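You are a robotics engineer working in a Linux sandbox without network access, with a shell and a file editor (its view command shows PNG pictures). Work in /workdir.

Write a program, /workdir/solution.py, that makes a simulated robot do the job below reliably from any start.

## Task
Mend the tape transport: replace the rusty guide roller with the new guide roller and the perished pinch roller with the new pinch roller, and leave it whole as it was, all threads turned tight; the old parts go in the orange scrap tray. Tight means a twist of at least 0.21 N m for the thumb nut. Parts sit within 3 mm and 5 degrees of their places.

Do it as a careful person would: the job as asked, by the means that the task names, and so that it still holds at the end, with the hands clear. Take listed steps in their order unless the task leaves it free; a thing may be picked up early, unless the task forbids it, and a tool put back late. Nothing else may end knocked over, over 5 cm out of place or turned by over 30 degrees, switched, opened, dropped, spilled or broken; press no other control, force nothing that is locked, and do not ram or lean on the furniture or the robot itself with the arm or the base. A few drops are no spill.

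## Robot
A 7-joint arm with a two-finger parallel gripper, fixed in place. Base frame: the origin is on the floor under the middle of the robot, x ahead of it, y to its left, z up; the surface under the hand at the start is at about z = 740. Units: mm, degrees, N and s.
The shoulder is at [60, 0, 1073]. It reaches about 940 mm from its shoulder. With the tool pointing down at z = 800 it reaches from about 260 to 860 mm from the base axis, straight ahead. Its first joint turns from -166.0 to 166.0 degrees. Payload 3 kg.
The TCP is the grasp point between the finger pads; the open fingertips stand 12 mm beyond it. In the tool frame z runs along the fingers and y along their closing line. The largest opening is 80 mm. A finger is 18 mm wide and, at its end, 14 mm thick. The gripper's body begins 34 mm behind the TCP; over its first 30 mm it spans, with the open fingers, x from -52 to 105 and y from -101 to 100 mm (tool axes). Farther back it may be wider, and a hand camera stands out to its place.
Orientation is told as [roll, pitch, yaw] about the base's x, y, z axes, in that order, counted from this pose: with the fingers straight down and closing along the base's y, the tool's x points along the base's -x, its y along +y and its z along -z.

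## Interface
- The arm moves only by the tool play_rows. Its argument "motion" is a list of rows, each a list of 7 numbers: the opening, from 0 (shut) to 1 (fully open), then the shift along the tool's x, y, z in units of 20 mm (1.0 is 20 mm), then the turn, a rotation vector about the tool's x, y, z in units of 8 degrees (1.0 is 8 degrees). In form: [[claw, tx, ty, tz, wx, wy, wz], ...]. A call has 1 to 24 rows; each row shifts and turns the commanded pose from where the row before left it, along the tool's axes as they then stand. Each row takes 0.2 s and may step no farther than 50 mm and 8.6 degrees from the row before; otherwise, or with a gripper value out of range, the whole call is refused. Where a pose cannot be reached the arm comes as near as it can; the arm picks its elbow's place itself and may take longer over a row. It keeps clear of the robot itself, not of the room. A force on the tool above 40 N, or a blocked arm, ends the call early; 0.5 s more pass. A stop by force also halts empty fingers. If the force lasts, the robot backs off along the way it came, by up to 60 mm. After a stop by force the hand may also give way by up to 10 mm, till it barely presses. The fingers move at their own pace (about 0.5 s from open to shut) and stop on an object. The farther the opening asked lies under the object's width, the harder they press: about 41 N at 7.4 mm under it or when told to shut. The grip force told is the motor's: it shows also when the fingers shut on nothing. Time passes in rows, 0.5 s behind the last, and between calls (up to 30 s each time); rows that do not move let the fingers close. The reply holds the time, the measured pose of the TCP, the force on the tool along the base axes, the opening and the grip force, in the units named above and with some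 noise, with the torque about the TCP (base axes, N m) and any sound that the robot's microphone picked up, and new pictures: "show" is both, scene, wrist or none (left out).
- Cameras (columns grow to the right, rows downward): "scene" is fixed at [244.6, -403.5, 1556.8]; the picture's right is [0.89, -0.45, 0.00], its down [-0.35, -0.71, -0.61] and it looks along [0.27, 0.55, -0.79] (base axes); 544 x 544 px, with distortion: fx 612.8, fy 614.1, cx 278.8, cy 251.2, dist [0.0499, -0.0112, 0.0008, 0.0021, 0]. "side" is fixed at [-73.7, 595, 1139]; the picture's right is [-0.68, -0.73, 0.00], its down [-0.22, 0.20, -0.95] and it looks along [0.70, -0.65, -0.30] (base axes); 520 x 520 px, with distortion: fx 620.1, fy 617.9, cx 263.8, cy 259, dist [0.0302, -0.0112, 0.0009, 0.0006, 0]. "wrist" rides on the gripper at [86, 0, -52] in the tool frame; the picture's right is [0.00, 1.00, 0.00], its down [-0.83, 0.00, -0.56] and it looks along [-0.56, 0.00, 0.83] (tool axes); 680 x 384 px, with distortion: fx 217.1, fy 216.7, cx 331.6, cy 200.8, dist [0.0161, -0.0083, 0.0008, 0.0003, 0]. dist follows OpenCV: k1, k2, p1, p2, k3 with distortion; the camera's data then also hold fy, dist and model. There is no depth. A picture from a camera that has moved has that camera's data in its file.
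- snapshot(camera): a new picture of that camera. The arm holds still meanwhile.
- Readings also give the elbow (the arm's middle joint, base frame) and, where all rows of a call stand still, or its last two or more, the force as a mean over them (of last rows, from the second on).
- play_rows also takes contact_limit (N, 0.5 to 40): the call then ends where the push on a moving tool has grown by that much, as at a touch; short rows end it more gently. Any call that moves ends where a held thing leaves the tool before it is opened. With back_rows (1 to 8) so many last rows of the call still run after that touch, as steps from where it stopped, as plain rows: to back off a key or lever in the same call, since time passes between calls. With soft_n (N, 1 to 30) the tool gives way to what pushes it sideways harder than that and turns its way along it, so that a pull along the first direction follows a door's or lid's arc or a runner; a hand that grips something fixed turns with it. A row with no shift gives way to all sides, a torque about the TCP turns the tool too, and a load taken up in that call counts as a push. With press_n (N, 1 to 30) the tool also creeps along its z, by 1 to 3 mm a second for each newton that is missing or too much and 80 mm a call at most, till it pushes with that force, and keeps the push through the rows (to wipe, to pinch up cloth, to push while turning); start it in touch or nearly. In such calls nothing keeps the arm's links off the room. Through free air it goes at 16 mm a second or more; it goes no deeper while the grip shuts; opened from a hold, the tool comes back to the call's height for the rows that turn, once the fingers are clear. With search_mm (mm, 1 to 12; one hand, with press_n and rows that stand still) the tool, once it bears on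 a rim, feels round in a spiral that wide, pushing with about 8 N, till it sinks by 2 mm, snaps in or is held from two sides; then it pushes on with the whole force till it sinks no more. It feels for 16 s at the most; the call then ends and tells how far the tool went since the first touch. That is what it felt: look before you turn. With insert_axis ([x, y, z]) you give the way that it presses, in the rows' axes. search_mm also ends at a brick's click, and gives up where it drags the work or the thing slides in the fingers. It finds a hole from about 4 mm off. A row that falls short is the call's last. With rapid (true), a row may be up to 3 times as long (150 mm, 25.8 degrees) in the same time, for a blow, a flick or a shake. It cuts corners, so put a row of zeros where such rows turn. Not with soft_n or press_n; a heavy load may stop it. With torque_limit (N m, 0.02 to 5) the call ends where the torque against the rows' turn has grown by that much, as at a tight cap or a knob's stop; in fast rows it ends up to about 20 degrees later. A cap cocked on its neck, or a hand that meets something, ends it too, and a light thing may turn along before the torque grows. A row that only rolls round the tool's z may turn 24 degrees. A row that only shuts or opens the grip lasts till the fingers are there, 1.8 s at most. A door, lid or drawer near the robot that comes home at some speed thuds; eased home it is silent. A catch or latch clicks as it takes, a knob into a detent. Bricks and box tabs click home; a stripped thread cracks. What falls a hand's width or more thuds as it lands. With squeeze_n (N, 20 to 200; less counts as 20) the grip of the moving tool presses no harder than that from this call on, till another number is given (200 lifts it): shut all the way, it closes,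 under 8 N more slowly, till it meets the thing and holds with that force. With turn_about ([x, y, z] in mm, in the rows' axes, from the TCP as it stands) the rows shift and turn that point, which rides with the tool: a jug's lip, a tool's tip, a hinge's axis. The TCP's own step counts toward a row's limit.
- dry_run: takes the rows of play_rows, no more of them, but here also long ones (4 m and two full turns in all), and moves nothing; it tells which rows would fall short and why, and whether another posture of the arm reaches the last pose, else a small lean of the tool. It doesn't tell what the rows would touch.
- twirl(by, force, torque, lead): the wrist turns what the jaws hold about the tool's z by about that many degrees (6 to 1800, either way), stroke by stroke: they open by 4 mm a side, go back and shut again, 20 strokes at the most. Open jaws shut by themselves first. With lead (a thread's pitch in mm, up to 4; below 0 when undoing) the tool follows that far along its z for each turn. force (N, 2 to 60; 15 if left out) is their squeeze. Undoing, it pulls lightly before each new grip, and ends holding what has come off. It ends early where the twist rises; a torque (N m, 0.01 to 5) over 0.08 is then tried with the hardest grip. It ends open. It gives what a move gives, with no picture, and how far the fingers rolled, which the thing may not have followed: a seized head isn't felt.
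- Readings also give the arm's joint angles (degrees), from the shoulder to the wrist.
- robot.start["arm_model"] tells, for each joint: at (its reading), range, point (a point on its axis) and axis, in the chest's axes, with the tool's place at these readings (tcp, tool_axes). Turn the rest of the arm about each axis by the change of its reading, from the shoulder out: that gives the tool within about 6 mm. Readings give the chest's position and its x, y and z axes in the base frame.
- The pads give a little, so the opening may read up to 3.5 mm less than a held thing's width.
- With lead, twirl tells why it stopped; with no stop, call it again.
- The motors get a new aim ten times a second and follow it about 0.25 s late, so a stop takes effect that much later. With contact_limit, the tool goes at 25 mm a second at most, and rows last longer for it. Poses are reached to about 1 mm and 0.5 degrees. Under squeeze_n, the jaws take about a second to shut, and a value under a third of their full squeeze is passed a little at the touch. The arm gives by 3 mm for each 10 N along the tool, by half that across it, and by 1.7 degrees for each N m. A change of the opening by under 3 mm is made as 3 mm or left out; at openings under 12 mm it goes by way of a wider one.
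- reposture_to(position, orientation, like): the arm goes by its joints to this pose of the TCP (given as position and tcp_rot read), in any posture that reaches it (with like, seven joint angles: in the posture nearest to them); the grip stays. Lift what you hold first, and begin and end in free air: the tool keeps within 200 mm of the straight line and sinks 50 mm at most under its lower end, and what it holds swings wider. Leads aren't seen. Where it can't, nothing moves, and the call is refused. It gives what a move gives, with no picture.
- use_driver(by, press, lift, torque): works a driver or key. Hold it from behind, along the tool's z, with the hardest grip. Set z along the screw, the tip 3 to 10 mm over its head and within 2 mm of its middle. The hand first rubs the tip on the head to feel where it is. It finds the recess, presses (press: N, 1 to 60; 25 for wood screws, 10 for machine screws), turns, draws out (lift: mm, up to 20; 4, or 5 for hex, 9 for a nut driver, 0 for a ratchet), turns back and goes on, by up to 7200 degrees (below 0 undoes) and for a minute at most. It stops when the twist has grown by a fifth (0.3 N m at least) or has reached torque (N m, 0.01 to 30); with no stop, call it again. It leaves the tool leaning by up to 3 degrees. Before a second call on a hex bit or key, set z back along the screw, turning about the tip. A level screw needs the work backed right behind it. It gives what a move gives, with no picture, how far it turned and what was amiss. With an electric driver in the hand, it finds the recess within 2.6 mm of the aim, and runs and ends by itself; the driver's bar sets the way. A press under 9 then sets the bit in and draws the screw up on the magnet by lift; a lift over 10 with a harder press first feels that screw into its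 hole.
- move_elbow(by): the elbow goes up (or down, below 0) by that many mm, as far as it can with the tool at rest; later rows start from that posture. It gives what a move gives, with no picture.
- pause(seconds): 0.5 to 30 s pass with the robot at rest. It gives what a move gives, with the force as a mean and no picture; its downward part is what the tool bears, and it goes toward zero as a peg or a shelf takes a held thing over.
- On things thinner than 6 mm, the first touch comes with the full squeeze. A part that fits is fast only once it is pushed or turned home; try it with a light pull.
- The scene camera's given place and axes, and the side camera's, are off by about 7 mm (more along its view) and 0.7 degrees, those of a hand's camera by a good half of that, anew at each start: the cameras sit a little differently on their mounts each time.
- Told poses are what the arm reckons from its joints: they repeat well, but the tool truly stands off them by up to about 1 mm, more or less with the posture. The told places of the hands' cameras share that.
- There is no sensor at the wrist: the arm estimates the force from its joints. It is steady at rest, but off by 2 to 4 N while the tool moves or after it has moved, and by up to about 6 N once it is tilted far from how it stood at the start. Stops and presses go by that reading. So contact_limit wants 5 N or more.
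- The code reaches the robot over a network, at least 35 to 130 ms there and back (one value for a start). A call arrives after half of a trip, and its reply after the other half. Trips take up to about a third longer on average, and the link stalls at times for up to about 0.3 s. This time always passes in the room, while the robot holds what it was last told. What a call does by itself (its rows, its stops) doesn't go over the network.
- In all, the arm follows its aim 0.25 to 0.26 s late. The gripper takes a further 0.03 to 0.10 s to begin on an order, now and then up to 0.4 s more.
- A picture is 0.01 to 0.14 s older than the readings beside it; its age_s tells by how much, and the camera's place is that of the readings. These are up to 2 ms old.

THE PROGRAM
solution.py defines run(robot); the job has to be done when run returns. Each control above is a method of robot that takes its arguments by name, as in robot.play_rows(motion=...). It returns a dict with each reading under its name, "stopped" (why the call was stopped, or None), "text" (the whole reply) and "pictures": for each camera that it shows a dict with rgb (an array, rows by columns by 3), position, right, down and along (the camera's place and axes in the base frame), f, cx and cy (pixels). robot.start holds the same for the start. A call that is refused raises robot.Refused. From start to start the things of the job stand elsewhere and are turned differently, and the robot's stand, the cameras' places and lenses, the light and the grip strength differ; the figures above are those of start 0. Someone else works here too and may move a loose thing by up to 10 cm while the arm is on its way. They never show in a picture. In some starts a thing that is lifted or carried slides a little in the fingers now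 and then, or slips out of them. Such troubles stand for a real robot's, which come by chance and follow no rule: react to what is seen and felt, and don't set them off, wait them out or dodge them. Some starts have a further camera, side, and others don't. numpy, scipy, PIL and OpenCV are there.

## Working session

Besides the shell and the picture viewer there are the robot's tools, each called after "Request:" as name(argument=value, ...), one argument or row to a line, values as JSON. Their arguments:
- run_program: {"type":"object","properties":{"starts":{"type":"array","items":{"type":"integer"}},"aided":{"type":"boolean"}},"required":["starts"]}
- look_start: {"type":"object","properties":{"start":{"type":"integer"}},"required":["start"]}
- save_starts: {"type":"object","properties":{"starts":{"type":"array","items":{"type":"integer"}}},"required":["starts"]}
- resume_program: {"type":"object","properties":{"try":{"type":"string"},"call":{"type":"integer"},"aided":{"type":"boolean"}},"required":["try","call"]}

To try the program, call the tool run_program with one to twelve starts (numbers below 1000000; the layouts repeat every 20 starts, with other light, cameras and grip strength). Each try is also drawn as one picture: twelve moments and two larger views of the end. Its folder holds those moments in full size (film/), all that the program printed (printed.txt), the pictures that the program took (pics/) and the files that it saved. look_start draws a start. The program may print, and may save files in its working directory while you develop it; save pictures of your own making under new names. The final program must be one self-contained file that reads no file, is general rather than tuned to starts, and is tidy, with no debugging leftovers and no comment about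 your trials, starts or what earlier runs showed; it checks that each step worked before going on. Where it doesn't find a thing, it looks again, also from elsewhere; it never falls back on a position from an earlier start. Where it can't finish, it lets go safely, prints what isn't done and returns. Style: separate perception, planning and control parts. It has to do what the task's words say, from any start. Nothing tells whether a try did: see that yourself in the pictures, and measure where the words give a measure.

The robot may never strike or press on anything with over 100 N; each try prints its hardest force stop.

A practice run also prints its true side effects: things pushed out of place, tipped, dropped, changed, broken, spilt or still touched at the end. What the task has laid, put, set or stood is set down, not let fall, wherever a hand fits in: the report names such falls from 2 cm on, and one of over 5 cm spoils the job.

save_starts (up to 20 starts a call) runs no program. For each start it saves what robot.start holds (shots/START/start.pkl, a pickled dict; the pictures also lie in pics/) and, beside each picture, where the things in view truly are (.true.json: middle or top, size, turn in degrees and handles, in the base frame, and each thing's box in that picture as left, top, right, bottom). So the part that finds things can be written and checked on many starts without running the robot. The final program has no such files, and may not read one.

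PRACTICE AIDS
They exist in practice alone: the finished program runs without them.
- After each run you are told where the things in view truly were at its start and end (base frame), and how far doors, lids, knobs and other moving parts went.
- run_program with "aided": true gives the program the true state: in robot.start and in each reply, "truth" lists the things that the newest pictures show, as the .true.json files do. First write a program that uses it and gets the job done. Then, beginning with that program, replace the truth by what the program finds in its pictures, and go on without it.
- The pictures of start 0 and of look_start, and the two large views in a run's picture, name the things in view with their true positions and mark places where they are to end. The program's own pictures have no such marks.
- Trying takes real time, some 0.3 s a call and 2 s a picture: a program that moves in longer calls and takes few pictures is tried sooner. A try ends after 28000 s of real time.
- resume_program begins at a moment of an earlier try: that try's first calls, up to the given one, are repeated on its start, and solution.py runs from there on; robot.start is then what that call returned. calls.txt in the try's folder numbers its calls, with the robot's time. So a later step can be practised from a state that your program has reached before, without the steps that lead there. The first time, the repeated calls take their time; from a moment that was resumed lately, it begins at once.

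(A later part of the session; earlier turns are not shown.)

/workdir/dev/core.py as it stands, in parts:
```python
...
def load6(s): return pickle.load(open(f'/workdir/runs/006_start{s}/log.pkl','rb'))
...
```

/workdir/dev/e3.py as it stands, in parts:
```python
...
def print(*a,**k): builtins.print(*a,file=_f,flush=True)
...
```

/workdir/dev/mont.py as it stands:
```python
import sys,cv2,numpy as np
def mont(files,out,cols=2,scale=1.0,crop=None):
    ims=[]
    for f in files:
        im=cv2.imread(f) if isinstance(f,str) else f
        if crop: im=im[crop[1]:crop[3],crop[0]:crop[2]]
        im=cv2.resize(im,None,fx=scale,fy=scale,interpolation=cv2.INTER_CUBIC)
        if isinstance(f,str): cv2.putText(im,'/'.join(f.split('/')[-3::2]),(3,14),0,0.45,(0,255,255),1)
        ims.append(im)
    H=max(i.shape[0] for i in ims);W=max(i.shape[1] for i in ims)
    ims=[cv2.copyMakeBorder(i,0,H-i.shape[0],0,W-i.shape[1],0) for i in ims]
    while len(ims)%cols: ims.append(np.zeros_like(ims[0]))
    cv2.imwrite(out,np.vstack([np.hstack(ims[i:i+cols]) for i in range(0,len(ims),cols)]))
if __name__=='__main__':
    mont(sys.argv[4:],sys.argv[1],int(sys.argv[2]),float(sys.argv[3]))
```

```bash
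cd /workdir && cat src/47_find.py
```

```text
FREE = (6, 6, 6, 12, 12, 12)        # how freely a loose part is fitted: mm, then degrees
LEVEL = (6, 6, 1, 0, 0, 3)          # the same for a thing that stands on the table
SURE = 0.45                         # the least score of a sighting that is believed


def coloured_blobs(view, material, height, least, most):
    """The middles of patches of a colour whose area, in square mm at that height, is in a range."""
    mask = cv2.morphologyEx(is_made_of(view.colours, material).astype(np.uint8), cv2.MORPH_OPEN, np.ones((3, 3)))
    count, labels = cv2.connectedComponents(cv2.dilate(mask, np.ones((5, 5))))
    middles = []
    for label in range(1, count):
        pixels = np.argwhere((labels == label) & (mask > 0))[:, ::-1].astype(float)
        points = view.cast(pixels, height)
        if len(pixels) >= 25 and not np.isnan(points).any():
            middle = points.mean(0)
            if least <= len(pixels) / view.scale_at(middle) ** 2 <= most:
                middles.append(view.project(middle))
    return middles


def likely_cells(view, part, middle, reach):
    """Pixels, some 20 mm apart, round which the picture has both the part's colour and edges."""
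    cells = middle + lattice((reach, reach, 0), 20.0)
    cells = cells[(np.linalg.norm(cells - middle, axis=1) <= reach + 10) & view.shows(cells, 8)]
    cells = cells[~view.hides(cells + 30 * UP, part.shape)]
    around = view.project(cells[:, None] + lattice((14, 14, 0), 2.0))
    share = is_made_of(sample(view.colours, around), part.material).mean(1)
    edges = sample(view.edge_maps.max(0), around).mean(1)
    return list(view.project(cells[(share > 0.15) & (edges > 0.12)]))


def search(shape, views, pixels, stances, reach, spread, count=10):
    """The best sighting near some pixels of the first view, in stances given as (rotation, height)."""
    view, guesses = views[0], []
    for pixel in pixels:
        for rotation, height in stances:
            position = view.cast(pixel, height)[0]
            if not np.isnan(position).any():
                shifts = lattice((reach, reach, 0), max(1.8 / view.scale_at(position), reach / 10))
                guesses.append(best_shift(view, shape, frame(position, rotation), shifts))
    return best_of(shape, guesses, views, spread, count)


def find_assembly(view, table):
    """Look for the whole transport by its red bridge."""
    guesses = []
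    for pixel in coloured_blobs(view, RED, table + PLATE_HEIGHT + 45, 300, 4000):
        bridge = view.cast(pixel, table + PLATE_HEIGHT + 45)[0]
        shifts = lattice((36, 36, 0), max(3.0, 2.0 / view.scale_at(bridge)))
        for yaw in range(0, 360, 4):
            pose = frame(bridge, about_z(yaw)) @ frame([-POST[0], -POST[1], -45])
            guesses.append(best_shift(view, ASSEMBLY, pose, shifts))
    return best_of(ASSEMBLY, guesses, [view], (8, 8, 8, 1, 1, 3), 6)


def track_level_thing(shape, pose, view, reach=6.0):
    """Fit a thing that stands on the table near the pose at which it was last seen."""
    guess = best_shift(view, shape, pose, lattice((reach, reach, 0), 1.0), screened=True)
    return judge(shape, refine(shape, guess.pose, [view], LEVEL), [view])


def find_plate(pose, view):
    """Look for the plate, whatever is on it, in a wide area round a former pose."""
    shifts = lattice((130, 130, 0), 3.0)
    guesses = [best_shift(view, PLATE, nudged(pose, np.r_[0, 0, 0, 0, 0, yaw]), shifts) for yaw in range(-45, 46, 3)]
    return best_of(PLATE, guesses, [view], LEVEL, 5)


def find_level_thing(shape, view, table):
    """Look for the tray or the board anywhere in the picture."""
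    half = shape.bounds[1][2] / 2
    pixels = [view.project(view.cast(pixel, table + half)[0] - half * UP)
              for pixel in coloured_blobs(view, shape.solids[0].material, table + half, 3000, 40000)]
    return search(shape, [view], pixels, [(about_z(yaw), table) for yaw in range(0, 180, 5)], 30, LEVEL, 4)


def resting_stances(part, floors):
    """Ways in which a part may stand, lean or lie on floors of the given heights."""
    if part.round:
        tilts = (0, 25, 55, 90) if part.reversible else (0, 30, 65, 100, 145, 180)
        rotations = [about_z(yaw) @ turn([tilt, 0, 0]) for tilt in tilts
                     for yaw in range(0, 360, 45 if 0 < tilt < 180 else 360)]
    else:
        rotations = [about_z(yaw) @ turn([tilt, 0, 0]) for tilt in (0, 90) for yaw in range(0, 180, 5)]
    return [(rotation, floor - part.shape.underside(frame(rotation=rotation)))
            for floor in floors for rotation in rotations]


def polished(part, sighting, view):
    """Try fits from other tilts near a sighting, and keep the best."""
    if sighting is None:
        return None
    pose = upright(part, sighting.pose)
    starts = [frame(pose[:3, 3], turn_onto(pose[:3, 2], UP) @ pose[:3, :3])]
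    starts += [nudged(pose, np.r_[0, 0, 0, 14 * heading(way)]) for way in range(0, 360, 90)]
    shifts = lattice((3, 3, 3), 1.0)
    fits = [refine(part.shape, best_shift(view, part.shape, start, shifts, screened=True).pose, [view], FREE)
            for start in starts]
    best = max([sighting] + [judge(part.shape, fit, [view]) for fit in fits], key=lambda one: one.score)
    return best._replace(pose=upright(part, best.pose))


def track_part(part, pose, view):
    """Fit a part near the pose at which it is expected."""
    guess = best_shift(view, part.shape, pose, lattice((7, 7, 3), 1.0), screened=True)
    return polished(part, judge(part.shape, refine(part.shape, guess.pose, [view], FREE), [view]), view)


def find_part(part, view, middle, reach, floors):
    """Look for a loose part, however it lies, within reach of a point."""
    if part.round:
        pixels = likely_cells(view, part, np.array([*middle[:2], floors[0] + part.height / 2]), reach)
    else:
        pixels = [pixel for pixel in coloured_blobs(view, part.material, floors[0], 300, 8000)
                  if flat_distance(view.cast(pixel, floors[0])[0], middle) < reach + 60]
    stances = resting_stances(part, floors)
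    return polished(part, search(part.shape, [view], pixels, stances, 11 if part.round else 30, FREE), view)


def squared(part, held):
    """A pose in the tool's frame, centred between the pads and turned as their faces would leave it."""
    closing = np.array([0.0, 1.0, 0.0])
    if part.round:
        normal = unit(closing - (closing @ held[:3, 2]) * held[:3, 2])
    else:
        normal = max((side * held[:3, k] for k in (1, 2) for side in (-1, 1)), key=lambda axis: axis @ closing)
    return frame(held[:3, 3] * [1, 0, 1], turn_onto(normal, closing) @ held[:3, :3])


def find_held(part, view, expected):
    """How a part sits in the fingers, in the tool's frame."""
    view = view.relative_to(view.tool)
    shifts = lattice((9, 0, 9), 0.75)
    guesses = [best_shift(view, part.shape, nudged(squared(part, expected), np.r_[0, 0, 0, 0, pitch, 0]),
                          shifts, screened=True) for pitch in (0, -4, 4, -9, 9, -16, 16, -25, 25, -36, 36)]
    return best_of(part.shape, guesses, [view], (3, 0.7, 3, 3, 6, 2), 4)


def calibrate(views, plate, opening):
    """From pictures of the transport: how the hand's camera is off its told place, and the plate's pose."""
    def seen_at(view, pose, values):
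        return view.told @ inverse(nudged(np.eye(4), values[:6])) @ inverse(view.told) @ pose

    def plate_at(values):
        return nudged(plate, np.r_[values[6:9], 0, 0, values[9]])

    fits = [refine(ASSEMBLY, best_shift(view, ASSEMBLY, plate, lattice((18, 18, 18), 1.8), screened=True).pose,
                   [view], (5, 5, 5, 1, 1, 1), (4, 3, 2, 2, 1.5)) for view in views]
    corners = lattice((80, 80, 0), 80.0)
    spread = np.array([5, 5, 5, 0.5, 0.5, 0.5, 20, 20, 10, 5])

    def mismatch(values):
        return np.concatenate([(place(seen_at(view, plate_at(values), values), corners) - place(fit, corners)).ravel()
                               for view, fit in zip(views, fits)] + [values / spread])

    rough = least_squares(mismatch, np.zeros(10), loss="soft_l1").x
    bare = [copy(view) for view in views]
    for view in bare:
        view.in_front = []
    pairs = [(view, ASSEMBLY) for view in views] + [(view, pad_shape(opening)) for view in bare]

    def poses_for(change):
        values = rough + change
        return ([seen_at(view, plate_at(values), values) for view in views]
                + [seen_at(view, view.tool, values) for view in views])

    change = align(pairs, poses_for, spread, (5, 4, 3, 2, 2, 1.5, 1.5))
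    support = [edge_support(view, shape, pose) for (view, shape), pose in zip(pairs, poses_for(change))]
    score = min(min(support[:len(views)]), np.mean(support[len(views):]))
    return nudged(np.eye(4), (rough + change)[:6]), Sighting(plate_at(rough + change), score)


class BareTable:
    """A map of where the table top has been seen to be bare."""
    STEP, REACH = 5.0, 450.0

    def __init__(self, plate, view):
        span = np.arange(-self.REACH, self.REACH + 1, self.STEP)
        grid = np.stack(np.meshgrid(span, span, [-PLATE_HEIGHT], indexing="ij"), -1)[:, :, 0]
        self.plate, self.cells = plate, place(plate, grid)
        beyond = np.maximum(np.abs(grid[..., 0]) - 120, np.abs(grid[..., 1]) - 75)
        around = self.cells[(beyond > 15) & (beyond < 60) & view.shows(self.cells)]
        self.colour = np.median(sample(view.colours, view.project(around)), axis=0)
        self.bare = np.zeros(grid.shape[:2], bool)
        self.rooms = np.zeros(grid.shape[:2])

    def add(self, view):
        alike = (np.abs(sample(view.colours, view.project(self.cells)) - self.colour) < (0.6, 0.07, 0.09)).all(-1)
        self.bare |= alike & view.shows(self.cells) & (np.linalg.norm(self.cells - view.eye, axis=-1) < 520)
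        even = cv2.medianBlur(self.bare.astype(np.uint8), 3)
        self.rooms = self.STEP * cv2.distanceTransform(np.pad(even, 1), cv2.DIST_L2, 5)[1:-1, 1:-1]

    def room(self, points):
        """How far points are from anything that isn't bare table."""
        index = np.rint((place(inverse(self.plate), points)[:, :2] + self.REACH) / self.STEP).astype(int)
        return self.rooms[tuple(np.clip(index, 0, len(self.rooms) - 1).T)]

    def spots(self, room):
        return self.cells[::3, ::3][self.rooms[::3, ::3] >= room]
```

```bash
cd /workdir && cat src/60_plan.py src/70_arm.py; cat dev/core.py
```

```text
# ======================================================================================
# Planning
# ======================================================================================

YAW_WINDOW = (-100.0, 190.0)    # the hand's yaws, counted from its bearing, that the wrist takes freely
NEAREST, FARTHEST = 300.0, 800.0
TRAVEL_GAP = 14.0               # how far the hand and its load pass from other things
TRAVEL_HEIGHT = 34.0            # and how far above the table
FINGER_PLAY = 10.0              # how much wider than a part the fingers open
MOST_SKEW = 9.0                 # a part that sits more askew in the fingers is taken afresh


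class Scene:
    """Where the things on the table are believed to be."""

    def __init__(self, plate):
        self.table = plate[2, 3] - PLATE_HEIGHT
        self.poses = {PLATE: plate, LEAFLET: plate}
        for part in (OLD_GUIDE, OLD_PINCH, BRIDGE, NUT):
            self.poses[part.shape] = self.seat(part)

    @property
    def plate(self):
        return self.poses[PLATE]

    def seat(self, part):
        return self.plate @ part.seat

    def move(self, shape, pose):
        """Note a thing's new pose; parts on the plate or in the tray go along with these."""
        if shape in (PLATE, TRAY) and shape in self.poses:
            step = pose @ inverse(self.poses[shape])
            for part in PARTS:
                if self.is_over(part, shape):
                    self.poses[part.shape] = step @ self.poses[part.shape]
        self.poses[shape] = pose

    def is_over(self, part, shape, margin=0.0):
        """Whether the part's middle lies within the thing's outline, widened by a margin."""
        if part.shape not in self.poses:
            return False
        middle = place(inverse(self.poses[shape]), self.poses[part.shape][:3, 3])
        return bool((np.abs(middle[:2]) < shape.bounds[1][:2] + margin).all())

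    def off_seat(self, part):
        """How far a part is from its seat: sideways, upward and by turn."""
        pose = upright(part, inverse(self.seat(part)) @ self.poses[part.shape])
        spin = 0.0 if part.round else abs(wrap(2 * bearing(pose[:3, 0]))) / 2
        return float(np.hypot(*pose[:2, 3])), float(pose[2, 3]), max(tilt_of(pose), spin)

    def is_on_pin(self, part):
        sideways, upward, turned = self.off_seat(part)
        return sideways < 3.5 and turned < 10 and part.seat[2, 3] + upward - part.height / 2 < part.pin_top + 1

    def is_seated(self, part):
        sideways, upward, turned = self.off_seat(part)
        return sideways < 2.5 and abs(upward) < 2.2 and turned < 5

    def is_scrapped(self, part):
        return self.is_over(part, TRAY, -12.0) and self.poses[part.shape][2, 3] < self.table + 36

    def is_set_aside(self, part):
        return not self.is_over(part, PLATE, 12.0)


class Obstacles:
    """The things of a scene, other than the one that is handled, as a cloud of points."""

    def __init__(self, scene, handled=None):
        self.table = scene.table
        self.points = np.concatenate([place(pose, shape.hull) for shape, pose in scene.poses.items()
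                                      if shape is not handled])

    def gap(self, shape, pose, most=20.0):
        """The distance from a shape to the nearest thing, the table apart."""
        local = place(inverse(pose), self.points)
        low, high = shape.bounds
        near = local[((local > low - most) & (local < high + most)).all(1)]
        return float(shape.distance(near).min(initial=most))

    def crowding(self, tool, opening):
        """A cost for how tightly the hand is hemmed in; infinite where it doesn't fit."""
        if hand_shape(opening).underside(tool) > self.table + 0.9:
            for margin, cost in ((9, 0.0), (6, 8.0), (4, 25.0), (2, 70.0)):
                if self.gap(hand_shape(opening, margin), tool, 2.0) > 0.7:
                    return cost
        return np.inf

    def lowest_clear(self, tool, loads, height):
        """The least height, from the given one up, at which the tool's loads may travel."""
        def raised_to(z):
            return [(shape, raised(tool, z - tool[2, 3]) @ offset) for shape, offset in loads]

        lowest = min(shape.underside(pose) for shape, pose in raised_to(height))
        height += max(0.0, self.table + TRAVEL_HEIGHT - lowest)
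        while min(self.gap(shape, pose) for shape, pose in raised_to(height)) < TRAVEL_GAP:
            height += 4.0
        return height


def wound_yaw(tool):
    """The tool's yaw, counted the way that the wrist is wound."""
    middle = bearing(tool[:3, 3]) + np.mean(YAW_WINDOW)
    return middle + wrap(yaw_of(tool) - middle)


def yaw_cost(tool, present):
    """A cost for the wrist's turn to a pose; infinite outside its window."""
    yaw = wound_yaw(tool)
    within = YAW_WINDOW[0] <= yaw - bearing(tool[:3, 3]) <= YAW_WINDOW[1]
    return 0.04 * abs(yaw - wound_yaw(present)) if within else np.inf


def cheapest(options, extra_cost, usable):
    """The best of some (cost, tool pose) options that is usable, with an extra cost added to each."""
    waiting = sorted((option for option in options if np.isfinite(option[0])), key=lambda option: -option[0])
    priced = []
    while waiting or priced:
        if priced and (not waiting or priced[-1][0] <= waiting[-1][0]):
            tool = priced.pop()[1]
            if usable(tool):
                return tool
        else:
            cost, tool = waiting.pop()
            cost += extra_cost(tool)
            if np.isfinite(cost):
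                priced = sorted(priced + [(cost, tool)], key=lambda option: -option[0])
    return None


def sweep(start, goal, step):
    """Poses from start to goal, both included, that wind the wrist the way that it can go."""
    def numbers(tool):
        lean = turn_vector(about_z(-yaw_of(tool)) @ tool[:3, :3] @ TOOL_DOWN)
        return np.r_[tool[:3, 3], lean, wound_yaw(tool)]

    first, last = numbers(start), numbers(goal)
    change = last - first
    count = int(np.ceil(max(np.linalg.norm(change[:3]) / step, np.linalg.norm(change[3:]) / 15, 1)))
    return [frame(row[:3], about_z(row[6]) @ turn(row[3:6]) @ TOOL_DOWN) for row in np.linspace(first, last, count + 1)]


def plan_route(start, goal, loads, obstacles):
    """Corners of a way from start to goal: straight up, over whatever is between, and straight down."""
    poses = sweep(start, goal, 20.0)
    clear = [obstacles.lowest_clear(pose, loads, pose[2, 3]) for pose in poses]
    lifts = [height - pose[2, 3] for pose, height in zip(poses, clear)]
    needs = [height if lift > 0 else -np.inf for height, lift in zip(clear, lifts)]
    route = [raised(pose, max(clear[k], *needs[max(k - 1, 0):k + 2]) - pose[2, 3]) for k, pose in enumerate(poses)]
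    return route + [goal]


def viewpoint(point, height, yaw):
    """A tool pose above a point, drawn into the arm's reach; the yaw is counted from its bearing."""
    reach = np.clip(np.hypot(*point[:2]), NEAREST + 30, FARTHEST - 40 - 0.3 * height)
    return tool_pose(reach * heading(bearing(point)) + (point[2] + height) * UP, bearing(point) + yaw)


def opening_for(part):
    return part.width + FINGER_PLAY


def grasp_options(part, pose, present):
    """Tool poses that would take a part, with a cost for how badly it would then sit in the fingers."""
    if part.round:
        axis = pose[:3, 2] if tilt_of(pose) > 5 else UP
        top = axis * np.sign(axis[2] + 1e-9)
        yaws = list(range(0, 360, 10)) + [bearing(axis), bearing(axis) + 180]
        points = [(0.0, pose[:3, 3] + part.grip_height * top)]
    else:
        axis = max((side * pose[:3, k] for k in (1, 2) for side in (-1, 1)), key=lambda one: one[2])
        axis = axis if angle_between(axis, UP) > 2.5 else UP
        yaws = [bearing(pose[:3, 0]), bearing(pose[:3, 0]) + 180]
        points = [(1.5 * abs(x), pose[:3, 3] + part.grip_height * axis + x * pose[:3, 0]) for x in range(-36, 37, 12)]
    for yaw in yaws:
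        ahead, across, up = about_z(-yaw) @ axis
        roll, lean = abs(np.degrees(np.arcsin(across))), np.degrees(np.arctan2(ahead, up))
        if roll > (14 if part.round else 50):
            continue
        for pitch in {0.0, -8.0, -14.0} | {np.clip(lean, -35, 35) * share for share in (1 / 3, 2 / 3, 1)}:
            skew = wrap(2 * (pitch - lean)) / 2 if part.reversible else wrap(pitch - lean)
            unrightable = min(abs(wrap(skew + turns - 22)) for turns in ((0, 180) if part.reversible else (0,))) - 30
            cost = (6 * roll + 0.5 * abs(pitch) + min(2 * abs(skew), 30) + 40 * (abs(skew) > MOST_SKEW - 2)
                    + 2 * max(unrightable, 0))
            for offside, point in points:
                for lift in (0, 1, 2, 4, 6):
                    tool = tool_pose(point + lift * UP, yaw, pitch)
                    yield cost + offside + lift * 100 / part.height + yaw_cost(tool, present), tool


def plan_grasp(part, scene, present, usable):
    obstacles = Obstacles(scene, part.shape)
    return cheapest(grasp_options(part, scene.poses[part.shape], present),
                    lambda tool: obstacles.crowding(tool, opening_for(part)), usable)


def skew_of(part, held):
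    """By how much a held part's bore is off the tool's axis."""
    return angle_between(upright(part, held, -UP)[:3, 2], -UP)


def straightened(part, held):
    """A held part's pose without a skew too small to measure well; the mouth of its bore stays put."""
    held = upright(part, held, -UP)
    if skew_of(part, held) > (2.0 if part.round else 0.8):
        return held
    mouth = frame([0, 0, -part.height / 2])
    return frame((held @ mouth)[:3, 3], turn_onto(held[:3, 2], -UP) @ held[:3, :3]) @ inverse(mouth)


def seating_pose(part, held, scene, yaw):
    """The tool pose, at about that yaw, that has the held part on its seat."""
    back = inverse(straightened(part, held))
    spin = wrap(yaw - yaw_of(scene.seat(part) @ back))
    return scene.seat(part) @ frame(rotation=about_z(spin if part.round else 180 * round(spin / 180))) @ back


def plan_seating(part, held, scene, present, usable, yaws):
    obstacles = Obstacles(scene, part.shape)
    tools = [seating_pose(part, held, scene, yaw) for yaw in yaws]
    return cheapest([(yaw_cost(tool, present), tool) for tool in tools],
                    lambda tool: obstacles.crowding(tool, opening_for(part)), usable)


def righting_lean(part, held):
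    """The tool's lean, at yaw 0, in which a held part is best let go so as to come to rest upright."""
    def cost(lean):
        tool = frame(rotation=turn(lean) @ TOOL_DOWN)
        tilt = tilt_of(upright(part, tool @ held))
        drop = part.shape.underside(tool @ held) - hand_shape(opening_for(part), 2).underside(tool) + 1
        return 3 * max(tilt - 25, 0) + 0.2 * tilt + 0.1 * np.abs(lean).sum() + max(drop, 0) + 1e3 * (drop > 17)

    leans = [(0, pitch, 0) for pitch in range(-18, 70, 3)] + [(roll, 0, 0) for roll in range(-42, 43, 6)]
    return turn(min(leans, key=cost))


def standing_pose(part, held, rotation, spot):
    """The tool pose that has the held part over a spot, as low as the part and the hand allow."""
    tool = frame(spot - rotation @ held[:3, 3], rotation)
    lowest = min(part.shape.underside(tool @ held), hand_shape(opening_for(part)).underside(tool) - 1.0)
    return raised(tool, spot[2] - lowest)


def plan_standing(part, held, lean, spots, scene, present, usable, spot_cost):
    """Where to stand a held part, among some (cost, spot) options."""
    obstacles = Obstacles(scene, part.shape)
    options = []
    for yaw in bearing(scene.plate[:3, 0]) + np.arange(0, 360, 15):
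        tool = standing_pose(part, held, about_z(yaw) @ lean @ TOOL_DOWN, np.zeros(3))
        options += [(cost + yaw_cost(shifted(tool, spot), present), shifted(tool, spot)) for cost, spot in spots]

    def extra_cost(tool):
        pose = tool @ held
        cost = spot_cost(pose)
        if not np.isfinite(cost) or obstacles.gap(part.shape, raised(pose, 7.0), 8.0) < 4:
            return np.inf
        return cost + obstacles.crowding(tool, opening_for(part))

    return cheapest(options, extra_cost, usable)


def plan_setting_aside(part, held, scene, table, present, usable):
    """Stand a part on bare table, away from the table's edges and from other things."""
    spots = [(0.15 * flat_distance(spot, present[:3, 3]), spot) for spot in table.spots(25 + part.width / 2)
             if NEAREST + 10 < np.hypot(*spot[:2]) < FARTHEST - 80]
    spots = sorted(spots, key=lambda option: option[0])[:250]

    def spot_cost(pose):
        room = table.room(place(pose, part.shape.hull)).min()
        return 1.5 * max(45 - room, 0) if room >= 20 else np.inf

    return plan_standing(part, held, righting_lean(part, held), spots, scene, present, usable, spot_cost)


def plan_scrapping(part, held, scene, present, usable):
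    """Stand a roller toward one end of the tray, which leaves room for the other."""
    spots = [(0.4 * abs(abs(x) - 28) + 0.3 * abs(y), place(scene.poses[TRAY], [x, y, TRAY_FLOOR]))
             for x in range(-35, 36, 7) for y in range(-24, 25, 8)]
    others = [scene.poses[old.shape][:3, 3] for old in (OLD_GUIDE, OLD_PINCH)
              if old is not part and scene.is_scrapped(old)]

    def spot_cost(pose):
        return sum(2 * max(55 - flat_distance(pose[:3, 3], other), 0) for other in others)

    return plan_standing(part, held, np.eye(3), spots, scene, present, usable, spot_cost)


# ======================================================================================
# Control
# ======================================================================================

SQUEEZE = 40.0      # on the nut the pads slip at this grip before the thread is harmed
TOUCH = 8.0         # the push that counts as a touch


class Mishap(Exception):
    """A step didn't go as planned, and may be tried again."""


class Stuck(Exception):
    """The job can't be finished."""


def row_between(start, goal, claw):
    step = inverse(start) @ goal
    return [round(float(value), 6) for value in (claw, *(step[:3, 3] / 20), *(turn_vector(step[:3, :3]) / 8))]


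class Arm:
    """Moves the tool through poses, and keeps track of its commanded pose and of what it holds."""

    def __init__(self, robot):
        self.robot, self.reply = robot, robot.start
        self.aim = self.pose
        self.claw = min(1.0, self.opening / FULL_OPENING)
        self.part = None        # the part in the fingers
        self.held = None        # and its pose in the tool's frame

    @property
    def pose(self):
        rotation = Rotation.from_euler("xyz", self.reply["tcp_rot"], degrees=True).as_matrix()
        return frame(self.reply["position"], rotation @ TOOL_DOWN)

    @property
    def opening(self):
        return self.reply["grip_width"]

    @property
    def twist(self):
        """The torque with which the hand tightens a right-hand thread under it."""
        return self.reply["torque"][2]

    def follow(self, poses, **limits):
        """Play a row to each pose; return whether the end was reached without a stop."""
        for first in range(0, len(poses), 24):
            chunk = [self.aim] + poses[first:first + 24]
            rows = [row_between(a, b, self.claw) for a, b in zip(chunk, chunk[1:])]
            self.reply = self.robot.play_rows(motion=rows, squeeze_n=SQUEEZE, **limits)
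            stopped = self.reply["stopped"]
            self.aim = self.pose if stopped else chunk[-1]
            if self.part is not None and (self.opening < 3 or "left the tool" in (stopped or "")):
                raise Mishap(f"the {self.part.name} left the fingers")
            if stopped:
                return False
        return True

    def pass_through(self, corners, step):
        """Move freely through some poses, with a halt wherever the way bends sharply."""
        poses, last, way = [], self.aim, np.zeros(3)
        for corner in corners:
            shift = corner[:3, 3] - last[:3, 3]
            if np.linalg.norm(shift) > 4:
                if way.any() and angle_between(way, shift) > 50:
                    poses.append(last)
                way = shift
            poses += straight(last, corner, step)
            last = corner
        if not self.follow(poses) or np.linalg.norm(self.pose[:3, 3] - last[:3, 3]) > 8:
            raise Mishap("the arm was stopped on its way")

    def shift(self, step):
        self.pass_through([shifted(self.aim, step)], 15.0)

    def feel(self, height, step=4.0, touch=TOUCH):
        """Move straight up or down by a height, or until a touch; return how much of it was left."""
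        goal = raised(self.aim, height)
        if self.follow(straight(self.aim, goal, step), contact_limit=touch):
            return 0.0
        return abs(goal[2, 3] - self.aim[2, 3])

    def home_in(self, goal, actual):
        """Take out most of the error between where the tool was seen to be and its goal."""
        self.aim = nudged(self.aim, 0.75 * difference(actual, self.aim))
        self.pass_through([goal], 10.0)

    def settle(self, goal):
        """Go to a nearby pose, and make up for it if the arm stops short of it."""
        self.pass_through([goal], 10.0)
        for _ in range(2):
            error = difference(self.pose, goal)
            if np.linalg.norm(error[:3]) < 1.0 and np.linalg.norm(error[3:]) < 0.7:
                break
            self.home_in(goal, self.pose)

    def roll(self, angle, lift, **limits):
        """Turn about the tool's own axis by a yaw, rising by lift on the way."""
        count = int(np.ceil(abs(angle) / 23.5))
        poses = [self.aim @ frame([0, 0, -lift * share], about_z(-angle * share))
                 for share in np.arange(1, count + 1) / count]
        return self.follow(poses, **limits)

    def open(self, opening):
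        self.part = self.held = None
        self.claw = min(1.0, opening / FULL_OPENING)
        self.follow([self.aim])

    def shut(self):
        self.claw = 0.0
        self.follow([self.aim])

    def reaches(self, goal):
        """Whether the arm can go to a pose from where it is."""
        if tilt_of(goal) > 178 and NEAREST < np.hypot(*goal[:2, 3]) < FARTHEST - 40:
            return True
        above = [raised(pose, 50.0) for pose in sweep(self.aim, goal, 60.0)]
        poses = [self.aim] + above[::1 + len(above) // 20] + [above[-1], goal]
        reply = self.robot.dry_run(motion=[row_between(a, b, self.claw) for a, b in zip(poses, poses[1:])])
        return "short" not in reply["text"]
import glob,os
_src=''.join(open(f).read() for f in sorted(glob.glob('/workdir/src/*.py')))
open('/tmp/solution_dev.py','w').write(_src)
exec(compile(_src,'/tmp/solution_dev.py','exec'))
import pickle,json,sys,time
sys.path.insert(0,'/workdir/dev')
from mont import mont
np.set_printoptions(precision=2,suppress=True,linewidth=200)
def overlay(view,items,scale=3,crop=None,pad=25,text=''):
    im=cv2.resize(np.clip(view.image,0,255).astype(np.uint8)[:,:,::-1],None,fx=scale,fy=scale,interpolation=cv2.INTER_CUBIC)
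    allp=[]
    for shape,pose in items:
        e,at,n=view.visible_edges(shape,pose)
        allp.append(at)
        for p,c in zip(at,e.cue):
            cv2.circle(im,tuple(np.round(((p+.5)*scale-.5)*16).astype(int)),12,[(255,0,0),(255,255,0),(0,255,0),(255,0,255),(0,0,255)][c],-1,cv2.LINE_AA,4)
    if crop=='auto':
        a=np.concatenate(allp)
        if len(a)==0: return im[:50,:50]
        crop=(*np.maximum(a.min(0)-pad,0).astype(int),*(a.max(0)+pad).astype(int))
    if crop: im=im[int(crop[1]*scale):int(crop[3]*scale),int(crop[0]*scale):int(crop[2]*scale)].copy()
    if text: cv2.putText(im,text,(2,12),0,0.42,(0,255,255),1)
    return im
STARTS6=(0,1,2,3,4,5,7,9,10,12,16,18)
def load6(s): return pickle.load(open(f'/workdir/runs/006_start{s}/log.pkl','rb'))
def truth_of(l): return {t['name']:t for t in l['truth']}
```

View /workdir/start0/pics/000_scene.png

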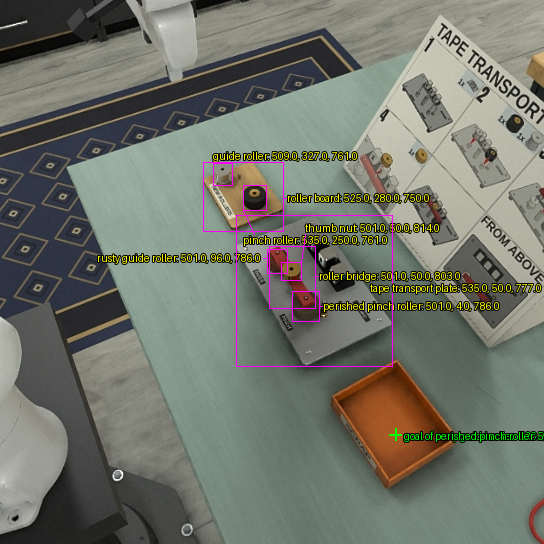

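```bash
cd /workdir && cat dev/t1.py dev/t3.py dev/t4.py dev/lib.py dev/e2.py dev/mont.py; ls runs; cat shots/0/pics/*wrist*.true.json | head -c 3000; ls shots/0 shots/0/pics
```

```text
from core import *
print(CAMERA_MOUNT)
from scipy.optimize import least_squares
out={}
for s in STARTS6:
    L=load6(s); T=truth_of(L[0])['tape transport plate']; P=frame([*T['centre'][:2],762],about_z(T['yaw']))
    V=[View(l['pic']) for l in L[:5]]; t0=time.time()
    seen=[]
    for v in V:
        v.in_front=[(finger_shape(80),v.told@inverse(CAMERA_MOUNT),5)]
        g=best_shift(v,ASSEMBLY,P,lattice((12,12,12),1.5),True)
        p=refine(ASSEMBLY,g.pose,[v],(5,5,5,1,1,1),(4,3,2,2,1.5)); seen.append(p)
    sc=[judge(ASSEMBLY,p,[v]).score for p,v in zip(seen,V)]
    def apparent(x,v,pose): return v.told@inverse(frame(x[:3],turn(x[3:6])))@inverse(v.told)@pose
    def plate(x): return nudged(P,np.r_[x[6:9],0,0,x[9]])
    pts=np.array([[100,60,0],[-100,60,0],[100,-60,0],[-100,-60,0.]])
    x0=least_squares(lambda x:np.r_[np.concatenate([(place(apparent(x,v,plate(x)),pts)-place(p,pts)).ravel() for v,p in zip(V,seen)]),x/np.array([5,5,5,.5,.5,.5,20,20,3,5])],np.zeros(10)).x
    pads=pad_shape(80.1)
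    Vp=[View(l['pic']) for l in L[:5]]
    pairs=[(v,ASSEMBLY) for v in V]+[(v,pads) for v in Vp]
    d=align(pairs,lambda d:[apparent(x0+d,v,plate(x0+d)) for v in V]+[apparent(x0+d,v,v.told@inverse(CAMERA_MOUNT)) for v in V],np.array([3,3,3,.5,.5,.5,3,3,3,1]),(4,3,2,2,1.5,1.5))
    x=x0+d
    print(s,np.array(sc),x0[:6],x,np.array([edge_support(v,ASSEMBLY,apparent(x,v,plate(x))) for v in V]).min().round(2),np.array([edge_support(v,pads,apparent(x,v,v.told@inverse(CAMERA_MOUNT))) for v in Vp]).mean().round(2),round(time.time()-t0,1))
    out[s]=(frame(x[:3],turn(x[3:6])),plate(x))
pickle.dump(out,open('/workdir/dev/cal6.pkl','wb'))
from core import *
cal=pickle.load(open('/workdir/dev/cal6.pkl','rb'))
ims=[]
for s in STARTS6[int(sys.argv[1])::2]:
    L=load6(s); C,P=cal[s]; T={}
    for l in L: T.update(truth_of(l))
    def view(i):
        v=View(L[i]['pic'],C); v.in_front=[(finger_shape(80),v.told@inverse(CAMERA_MOUNT),1.5),(ASSEMBLY,P,1.0)]; return v
    v=view(0); o=[]; items=[]
    def rep(n,g,t,t0):
        if g is None: o.append(n+' none'); return
        d=g.pose[:3,3]-t['centre']; tl=tilt_of(g.pose); tl=min(tl,180-tl)
        o.append(f"{n} {g.score:.2f} d={np.hypot(*d[:2]):.1f},{d[2]:.1f} "+(f"t={tl:.0f}/{t['tilt']}" if n[0] in 'gp' else f"y={wrap(2*(bearing(g.pose[:3,0])-t['yaw']))/2:.0f}")+f" {time.time()-t0:.0f}s")
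    for n,sh,m,k in (('tray',TRAY,ORANGE,'scrap tray'),('board',BOARD,WOOD,'roller board')):
        t0=time.time(); g=find_level_thing(sh,m,v,740); rep(n,g,T[k],t0)
        if g: items.append((sh,g.pose))
    for n,part,k,i in (('g',NEW_GUIDE,'guide roller',7),('p',NEW_PINCH,'pinch roller',5)):
        t0=time.time(); g=find_part(part,[v],np.array(T['roller board']['centre']),150,[744]); rep(n,g,T[k],t0)
        if g: items.append((part.shape,g.pose))
        t0=time.time(); w=[view(i),view(i+1)]; g=find_part(part,w,np.array(T[k]['centre']),25,[744]); rep(n+'2',g,T[k],t0)
    print(s,' | '.join(o),flush=True)
    cv2.imwrite(f'/tmp/o{s}.png',overlay(v,items,1.5,(0,20,680,240)))
from core import *
cal=pickle.load(open('/workdir/dev/cal6.pkl','rb'))
S={}
def add(n,v,shape,pose,which=None):
    for k,(m,pts) in enumerate(shape.patches(place(inverse(pose),v.eye))):
        pts=place(pose,pts); pts=pts[v.shows(pts)&~v.hides(pts,shape)]
        if len(pts): S.setdefault(f'{n}{k}',[]).append(sample(v.colours,v.project(pts)))
pegs=[];caps=[];ims=[]
for s in STARTS6:
    L=load6(s); C,P=cal[s]; T={}
    for l in L: T.update(truth_of(l))
    V=[View(l['pic'],C) for l in L]
    for v in V: v.in_front=[(finger_shape(80),v.told@inverse(CAMERA_MOUNT),1.5)]+[(p.shape,P@p.seat,1) for p in (NUT,BRIDGE,OLD_GUIDE,OLD_PINCH)]
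    for v in V[:5]:
        for p in (NUT,BRIDGE,OLD_GUIDE,OLD_PINCH): add(p.name,v,p.shape,P@p.seat)
    g=find_level_thing(TRAY,ORANGE,V[0],740); add('tray',V[0],TRAY,g.pose)
    b=find_level_thing(BOARD,WOOD,V[0],740); b=refine(BOARD,b.pose,V[5:],LEVEL); add('board',V[5],BOARD,b)
    if b[:3,1]@P[:3,1]<0: b=b@frame(rotation=about_z(180))
    for part,k,i in ((NEW_GUIDE,'guide roller',7),(NEW_PINCH,'pinch roller',5)):
        g=find_part(part,V[i:i+2],np.array(T[k]['centre']),25,[744])
        for v in V[i:i+2]: add(k,v,part.shape,g.pose)
    peg=Shape('peg',[Cylinder(3,9,21)])
    for x in (-32,32):
        g=best_shift(V[5],peg,b@frame([x,15,0]),lattice((12,12,0),.5),True); p=refine(peg,g.pose,V[5:],(2,2,.5,0,0,0)); pegs.append((inverse(b)@p)[:3,3])
    cap=Shape('c',[Cylinder(4,4,39),Cylinder(7,0,3,cue=YELLOWER)])
    g=best_shift(V[4],cap,P@frame([60,-12,0]),lattice((6,6,0),.5),True); p=refine(cap,g.pose,V[2:5],(2,2,.5,0,0,0)); caps.append((inverse(P)@p)[:3,3])
    if s in (0,3): ims+=[overlay(V[4],[(cap,p)],5,'auto'),overlay(V[3],[(cap,p)],5,'auto')]
print(np.median(pegs[::2],0),np.median(pegs[1::2],0),np.median(caps,0),np.std(caps,0))
for n,c in S.items():
    c=np.concatenate(c); print(n.ljust(24),len(c),*[np.percentile(c[:,k],[2,15,50,85,98]) for k in range(3)])
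mont(ims,'../pics/m.png',4)
import numpy as np, pickle, cv2
from scipy.spatial.transform import Rotation as Rot
R0=np.diag([-1.,1.,-1.])
def rot_of(rpy): return Rot.from_euler('xyz',rpy,degrees=True).as_matrix()@R0
def rpy_of(R): return Rot.from_matrix(R@R0).as_euler('xyz',degrees=True)
def down(yaw,pitch=0,roll=0): return rot_of([roll,pitch,yaw])
class Arm:
    def __init__(s,robot):
        s.r=robot; s.last=robot.start; s.claw=min(1,robot.start['grip_width']/80); s.sync(); s.log=[]
    def sync(s):
        s.p=np.array(s.last['position'],float); s.R=rot_of(s.last['tcp_rot'])
    def rows(s,p,R,claw,step=45,turn=8,n=None):
        rv=Rot.from_matrix(s.R.T@R).as_rotvec(degrees=True)
        n=n or max(1,int(np.ceil(np.linalg.norm(p-s.p)/step)),int(np.ceil(np.linalg.norm(rv)/turn)))
        out=[];Rc=s.R.copy(); d=(p-s.p)/n
        for i in range(n):
            out.append([claw,*(Rc.T@d/20),*(rv/n/8)])
            Rc=Rc@Rot.from_rotvec(rv/n,degrees=True).as_matrix()
        return [[float(v) for v in r] for r in out]
    def go(s,p=None,R=None,claw=None,step=45,turn=8,n=None,hold=0,tag='',**kw):
        s.sync()
        p=s.p if p is None else np.array(p,float); R=s.R if R is None else R
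        if claw is not None: s.claw=claw
        rows=s.rows(p,R,s.claw,step,turn,n)+[[s.claw,0,0,0,0,0,0]]*hold
        for i in range(0,len(rows),24):
            s.last=s.r.play_rows(motion=rows[i:i+24],**kw)
            if s.last['stopped']: break
        s.say(tag,p); return s.last
    def say(s,tag,p=None):
        L=s.last
        skip=("joints allow a turn about the tool's z of",'stops so far')
        L={k:v for k,v in L.items() if k not in skip}
        print(tag,'t',L['time_s'],'aim',None if p is None else np.round(p,1),'pos',L['position'],L['tcp_rot'],'F',L['ft_force'],'T',L['torque'],'w',L['grip_width'],L['grip_force'],'stop',L['stopped'],{k:v for k,v in L.items() if k not in('time_s','position','tcp_rot','ft_force','torque','grip_width','grip_force','stopped','text','pictures','joint angles','elbow','chest position','chest axes','truth')})
    def snap(s,cam='wrist',tag=''):
        r=s.r.snapshot(camera=cam)
        s.log.append(dict(tag=tag,cam=cam,pic=r['pictures'][cam],position=r.get('position',s.last['position']),tcp_rot=r.get('tcp_rot',s.last['tcp_rot']),w=r.get('grip_width'),truth=r.get('truth')))
        return r
    def save(s,name='log.pkl'): pickle.dump(s.log,open(name,'wb'))

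    def truth(s,name):
        r=s.r.snapshot(camera='scene')
        t=[t for t in r['truth'] if t['name']==name]
        print('   TRUTH',[(x['name'],x['centre'],x['yaw'],x['tilt']) for x in t]); return t[0] if t else None
    def grip(s,claw,n=4,**kw):
        s.claw=claw; s.last=s.r.play_rows(motion=[[claw,0,0,0,0,0,0]]*n,**kw); s.say('grip')
    def play(s,rows,tag='',**kw):
        s.last=s.r.play_rows(motion=[[float(v) for v in r] for r in rows],**kw); s.claw=rows[-1][0]; s.say(tag); return s.last
    def settle(s,p,R,n=3,tol=0.25):
        for i in range(n):
            s.sync()
            if np.linalg.norm(s.p-p)<tol and Rot.from_matrix(s.R.T@R).magnitude()<0.003: break
            s.go(p,R,tag='  settle')
def run(robot):
    a=Arm(robot)
    T={t['name']:t for t in robot.start['truth']}
    nut=np.array(T['thumb nut']['centre']); f=T['thumb nut']['yaw']+90
    u=np.array([np.cos(np.radians(f)),np.sin(np.radians(f)),0]); v=np.array([-u[1],u[0],0])
    a.go([nut[0],nut[1],1000],down(f),tag='high')
    a.go(nut+34*u+[0,0,130],down(f)); r=a.snap(tag='survey'); T.update({t['name']:t for t in r['truth']})
    a.go(nut+15*u+[0,0,50],down(f-70)); a.snap(tag='cal')
    a.go(nut+15*u+[0,0,50],down(f+10)); a.snap(tag='cal')
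    a.go(nut+[0,0,50],down(f+90)); a.snap(tag='cal')
    a.go(nut+[0,0,50],down(f+165)); a.snap(tag='cal')
    a.go(nut+[0,0,80],down(f+60)); 
    for n in ('pinch roller','guide roller'):
        c=np.array(T[n]['centre']); c[2]=760
        a.go(c+20*u+[0,0,100],down(f)); a.snap(tag=n)
        w=np.array([np.cos(np.radians(f+90)),np.sin(np.radians(f+90)),0])
        a.go(c+20*w+[0,0,100],down(f+90)); a.snap(tag=n)
    if abs(nut[0]-501)+abs(nut[1]-50)<1:
        a.go(nut+[0,0,40],down(f)); 
        for ax in (1,2):
          for d in (.1,.1,.1,.2,.2,-.1,-.1,-.1,-.2,-.2,.4,-.4,.8,-.8):
            p0=np.array(a.last['position']); row=[1,0,0,0,0,0,0]; row[ax]=d/20
            a.last=robot.play_rows(motion=[row,[1,0,0,0,0,0,0]]); print('step',ax,d,np.round(np.array(a.last['position'])-p0,1),a.last['tcp_rot'])
        for st in (10,3,1):
            a.last=robot.play_rows(motion=[[1,0,0,-.5,0,0,0]]*2+[[1,0,0,.5,0,0,0]]); p0=np.array(a.last['position'])
            for k in range(3):
                n=max(1,6//st); a.last=robot.play_rows(motion=[[1,0,0,6/n/20,0,0,0]]*n); print('down',st,np.round(np.array(a.last['position'])-p0,1),a.last['tcp_rot'],a.last['ft_force'])
            a.last=robot.pause(seconds=2); print('pause',np.round(np.array(a.last['position'])-p0,1),a.last['tcp_rot'])
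            a.last=robot.play_rows(motion=[[1,0,0,-.4,0,0,0]])
    a.save()
import sys,cv2,numpy as np
def mont(files,out,cols=2,scale=1.0,crop=None):
    ims=[]
    for f in files:
        im=cv2.imread(f) if isinstance(f,str) else f
        if crop: im=im[crop[1]:crop[3],crop[0]:crop[2]]
        im=cv2.resize(im,None,fx=scale,fy=scale,interpolation=cv2.INTER_CUBIC)
        if isinstance(f,str): cv2.putText(im,'/'.join(f.split('/')[-3::2]),(3,14),0,0.45,(0,255,255),1)
        ims.append(im)
    H=max(i.shape[0] for i in ims);W=max(i.shape[1] for i in ims)
    ims=[cv2.copyMakeBorder(i,0,H-i.shape[0],0,W-i.shape[1],0) for i in ims]
    while len(ims)%cols: ims.append(np.zeros_like(ims[0]))
    cv2.imwrite(out,np.vstack([np.hstack(ims[i:i+cols]) for i in range(0,len(ims),cols)]))
if __name__=='__main__':
    mont(sys.argv[4:],sys.argv[1],int(sys.argv[2]),float(sys.argv[3]))
002_start0
003_start0
004_start0
005_start0
006_start0
006_start1
006_start10
006_start12
006_start16
006_start18
006_start2
006_start3
006_start4
006_start5
006_start7
006_start9
007_start0
008_start0
009_start0
010_start0
011_start0
012_start0
012_start101
012_start202
012_start303
013_start0
{"time_s": 0.0, "things": [{"name": "guide roller", "centre": [509.0, 327.0, 761.0], "size": [31.0, 31.0, 24.0], "yaw": 131.0, "tilt": 0, "foot_top_z": [749.0, 773.0], "box": [323, 154, 342, 177]}, {"name": "pinch roller", "centre": [535.0, 250.0, 761.0], "size": [40.0, 40.0, 24.0], "yaw": -90.0, "tilt": 0, "foot_top_z": [749.0, 773.0], "box": [275, 166, 300, 193]}, {"name": "roller bridge", "centre": [501.0, 50.0, 803.0], "size": [112.0, 18.0, 8.0], "yaw": -90.0, "tilt": 0, "foot_top_z": [799.0, 807.0], "box": [98, 166, 184, 180]}, {"name": "thumb nut", "centre": [501.0, 50.0, 814.0], "size": [28.0, 28.0, 15.0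], "yaw": -90.0, "tilt": 0, "foot_top_z": [807.0, 822.0], "box": [120, 167, 149, 188]}, {"name": "rusty guide roller", "centre": [501.0, 96.0, 786.0], "size": [31.0, 31.0, 24.0], "yaw": -90.0, "tilt": 0, "foot_top_z": [774.0, 798.0], "box": [164, 155, 195, 181]}, {"name": "perished pinch roller", "centre": [501.0, 4.0, 786.0], "size": [40.0, 40.0, 24.0], "yaw": -90.0, "tilt": 0, "foot_top_z": [774.0, 798.0], "box": [98, 153, 138, 183]}, {"name": "orange scrap tray", "top": [528.0, -192.0, 744.0], "size": [122.0, 102.0], "yaw": -87.0}, {"name": "roller board", "centre": [525.0, 280.0, 750.0], "size": [130.0, 100.0, 21.0], "yaw": -90.0, "tilt": 0, "foot_top_z": [740.0, 761.0], "box": [264, 141, 344, 194]}, {"name": "tape transport plate", "centre": [535.0, 50.0, 777.0], "size": [240.0, 150.0, 75.0], "yaw": -90.0, "tilt": 0, "foot_top_z": [740.0, 815.0], "box": [70, 135, 250, 215]}]}shots/0:
pics
start.pkl

shots/0/pics:
000_scene.json
000_scene.png
000_scene.true.json
000_side.json
000_side.png
000_side.true.json
000_wrist.json
000_wrist.png
000_wrist.true.json
```

```bash
cd /workdir && ls runs/006_start0/pics runs/009_start0 runs/009_start0/pics | head -80; cat runs/009_start0/calls.txt | head -20; cd dev && python -c "
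from core import *
L=load6(3)
mont([l['pic']['rgb'][:,:,::-1].copy() for l in (L[0],L[1],L[3],L[5])],'../pics/m.png',2)
print(L[0]['pic'].keys())
"
```

```text
runs/006_start0/pics:
000_scene.json
000_scene.png
000_side.json
000_side.png
000_wrist.json
000_wrist.png
003_wrist.json
003_wrist.png
006_wrist.json
006_wrist.png
008_wrist.json
008_wrist.png
011_wrist.json
011_wrist.png
013_wrist.json
013_wrist.png
017_wrist.json
017_wrist.png
020_wrist.json
020_wrist.png
022_wrist.json
022_wrist.png
025_wrist.json
025_wrist.png

runs/009_start0:
calls.txt
film
film.png
log.pkl
log.txt
pics
printed.txt
solution.py

runs/009_start0/pics:
327_scene.json
327_scene.png
332_scene.json
332_scene.png
336_scene.json
336_scene.png
341_scene.json
341_scene.png
345_scene.json
345_scene.png
350_scene.json
350_scene.png
351_scene.json
351_scene.png
356_scene.json
356_scene.png
357_scene.json
357_scene.png
362_scene.json
362_scene.png
364_wrist.json
364_wrist.png
365_scene.json
365_scene.png
369_scene.json
369_scene.png
370_scene.json
370_scene.png
371_wrist.json
371_wrist.png
373_scene.json
373_scene.png
375_wrist.json
375_wrist.png
376_scene.json
376_scene.png
378_wrist.json
378_wrist.png
382_wrist.json
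382_wrist.png
384_scene.json
384_scene.png
387_wrist.json
1 2.4 s play_rows
2 4.1 s play_rows
3 4.9 s play_rows
4 5.6 s play_rows
5 6.4 s play_rows
6 6.4 s snapshot
7 7.8 s play_rows
8 10.5 s play_rows
9 10.5 s snapshot
10 10.6 s snapshot
11 11.6 s play_rows
12 14.1 s play_rows
13 15.5 s play_rows
14 18.0 s play_rows
15 18.1 s snapshot
16 18.1 s snapshot
17 19.1 s play_rows
18 21.7 s play_rows
19 23.0 s play_rows
20 25.7 s play_rows
dict_keys(['position', 'right', 'down', 'along', 'f', 'cx', 'cy', 'fy', 'dist', 'model', 'age_s', 'rgb'])
```

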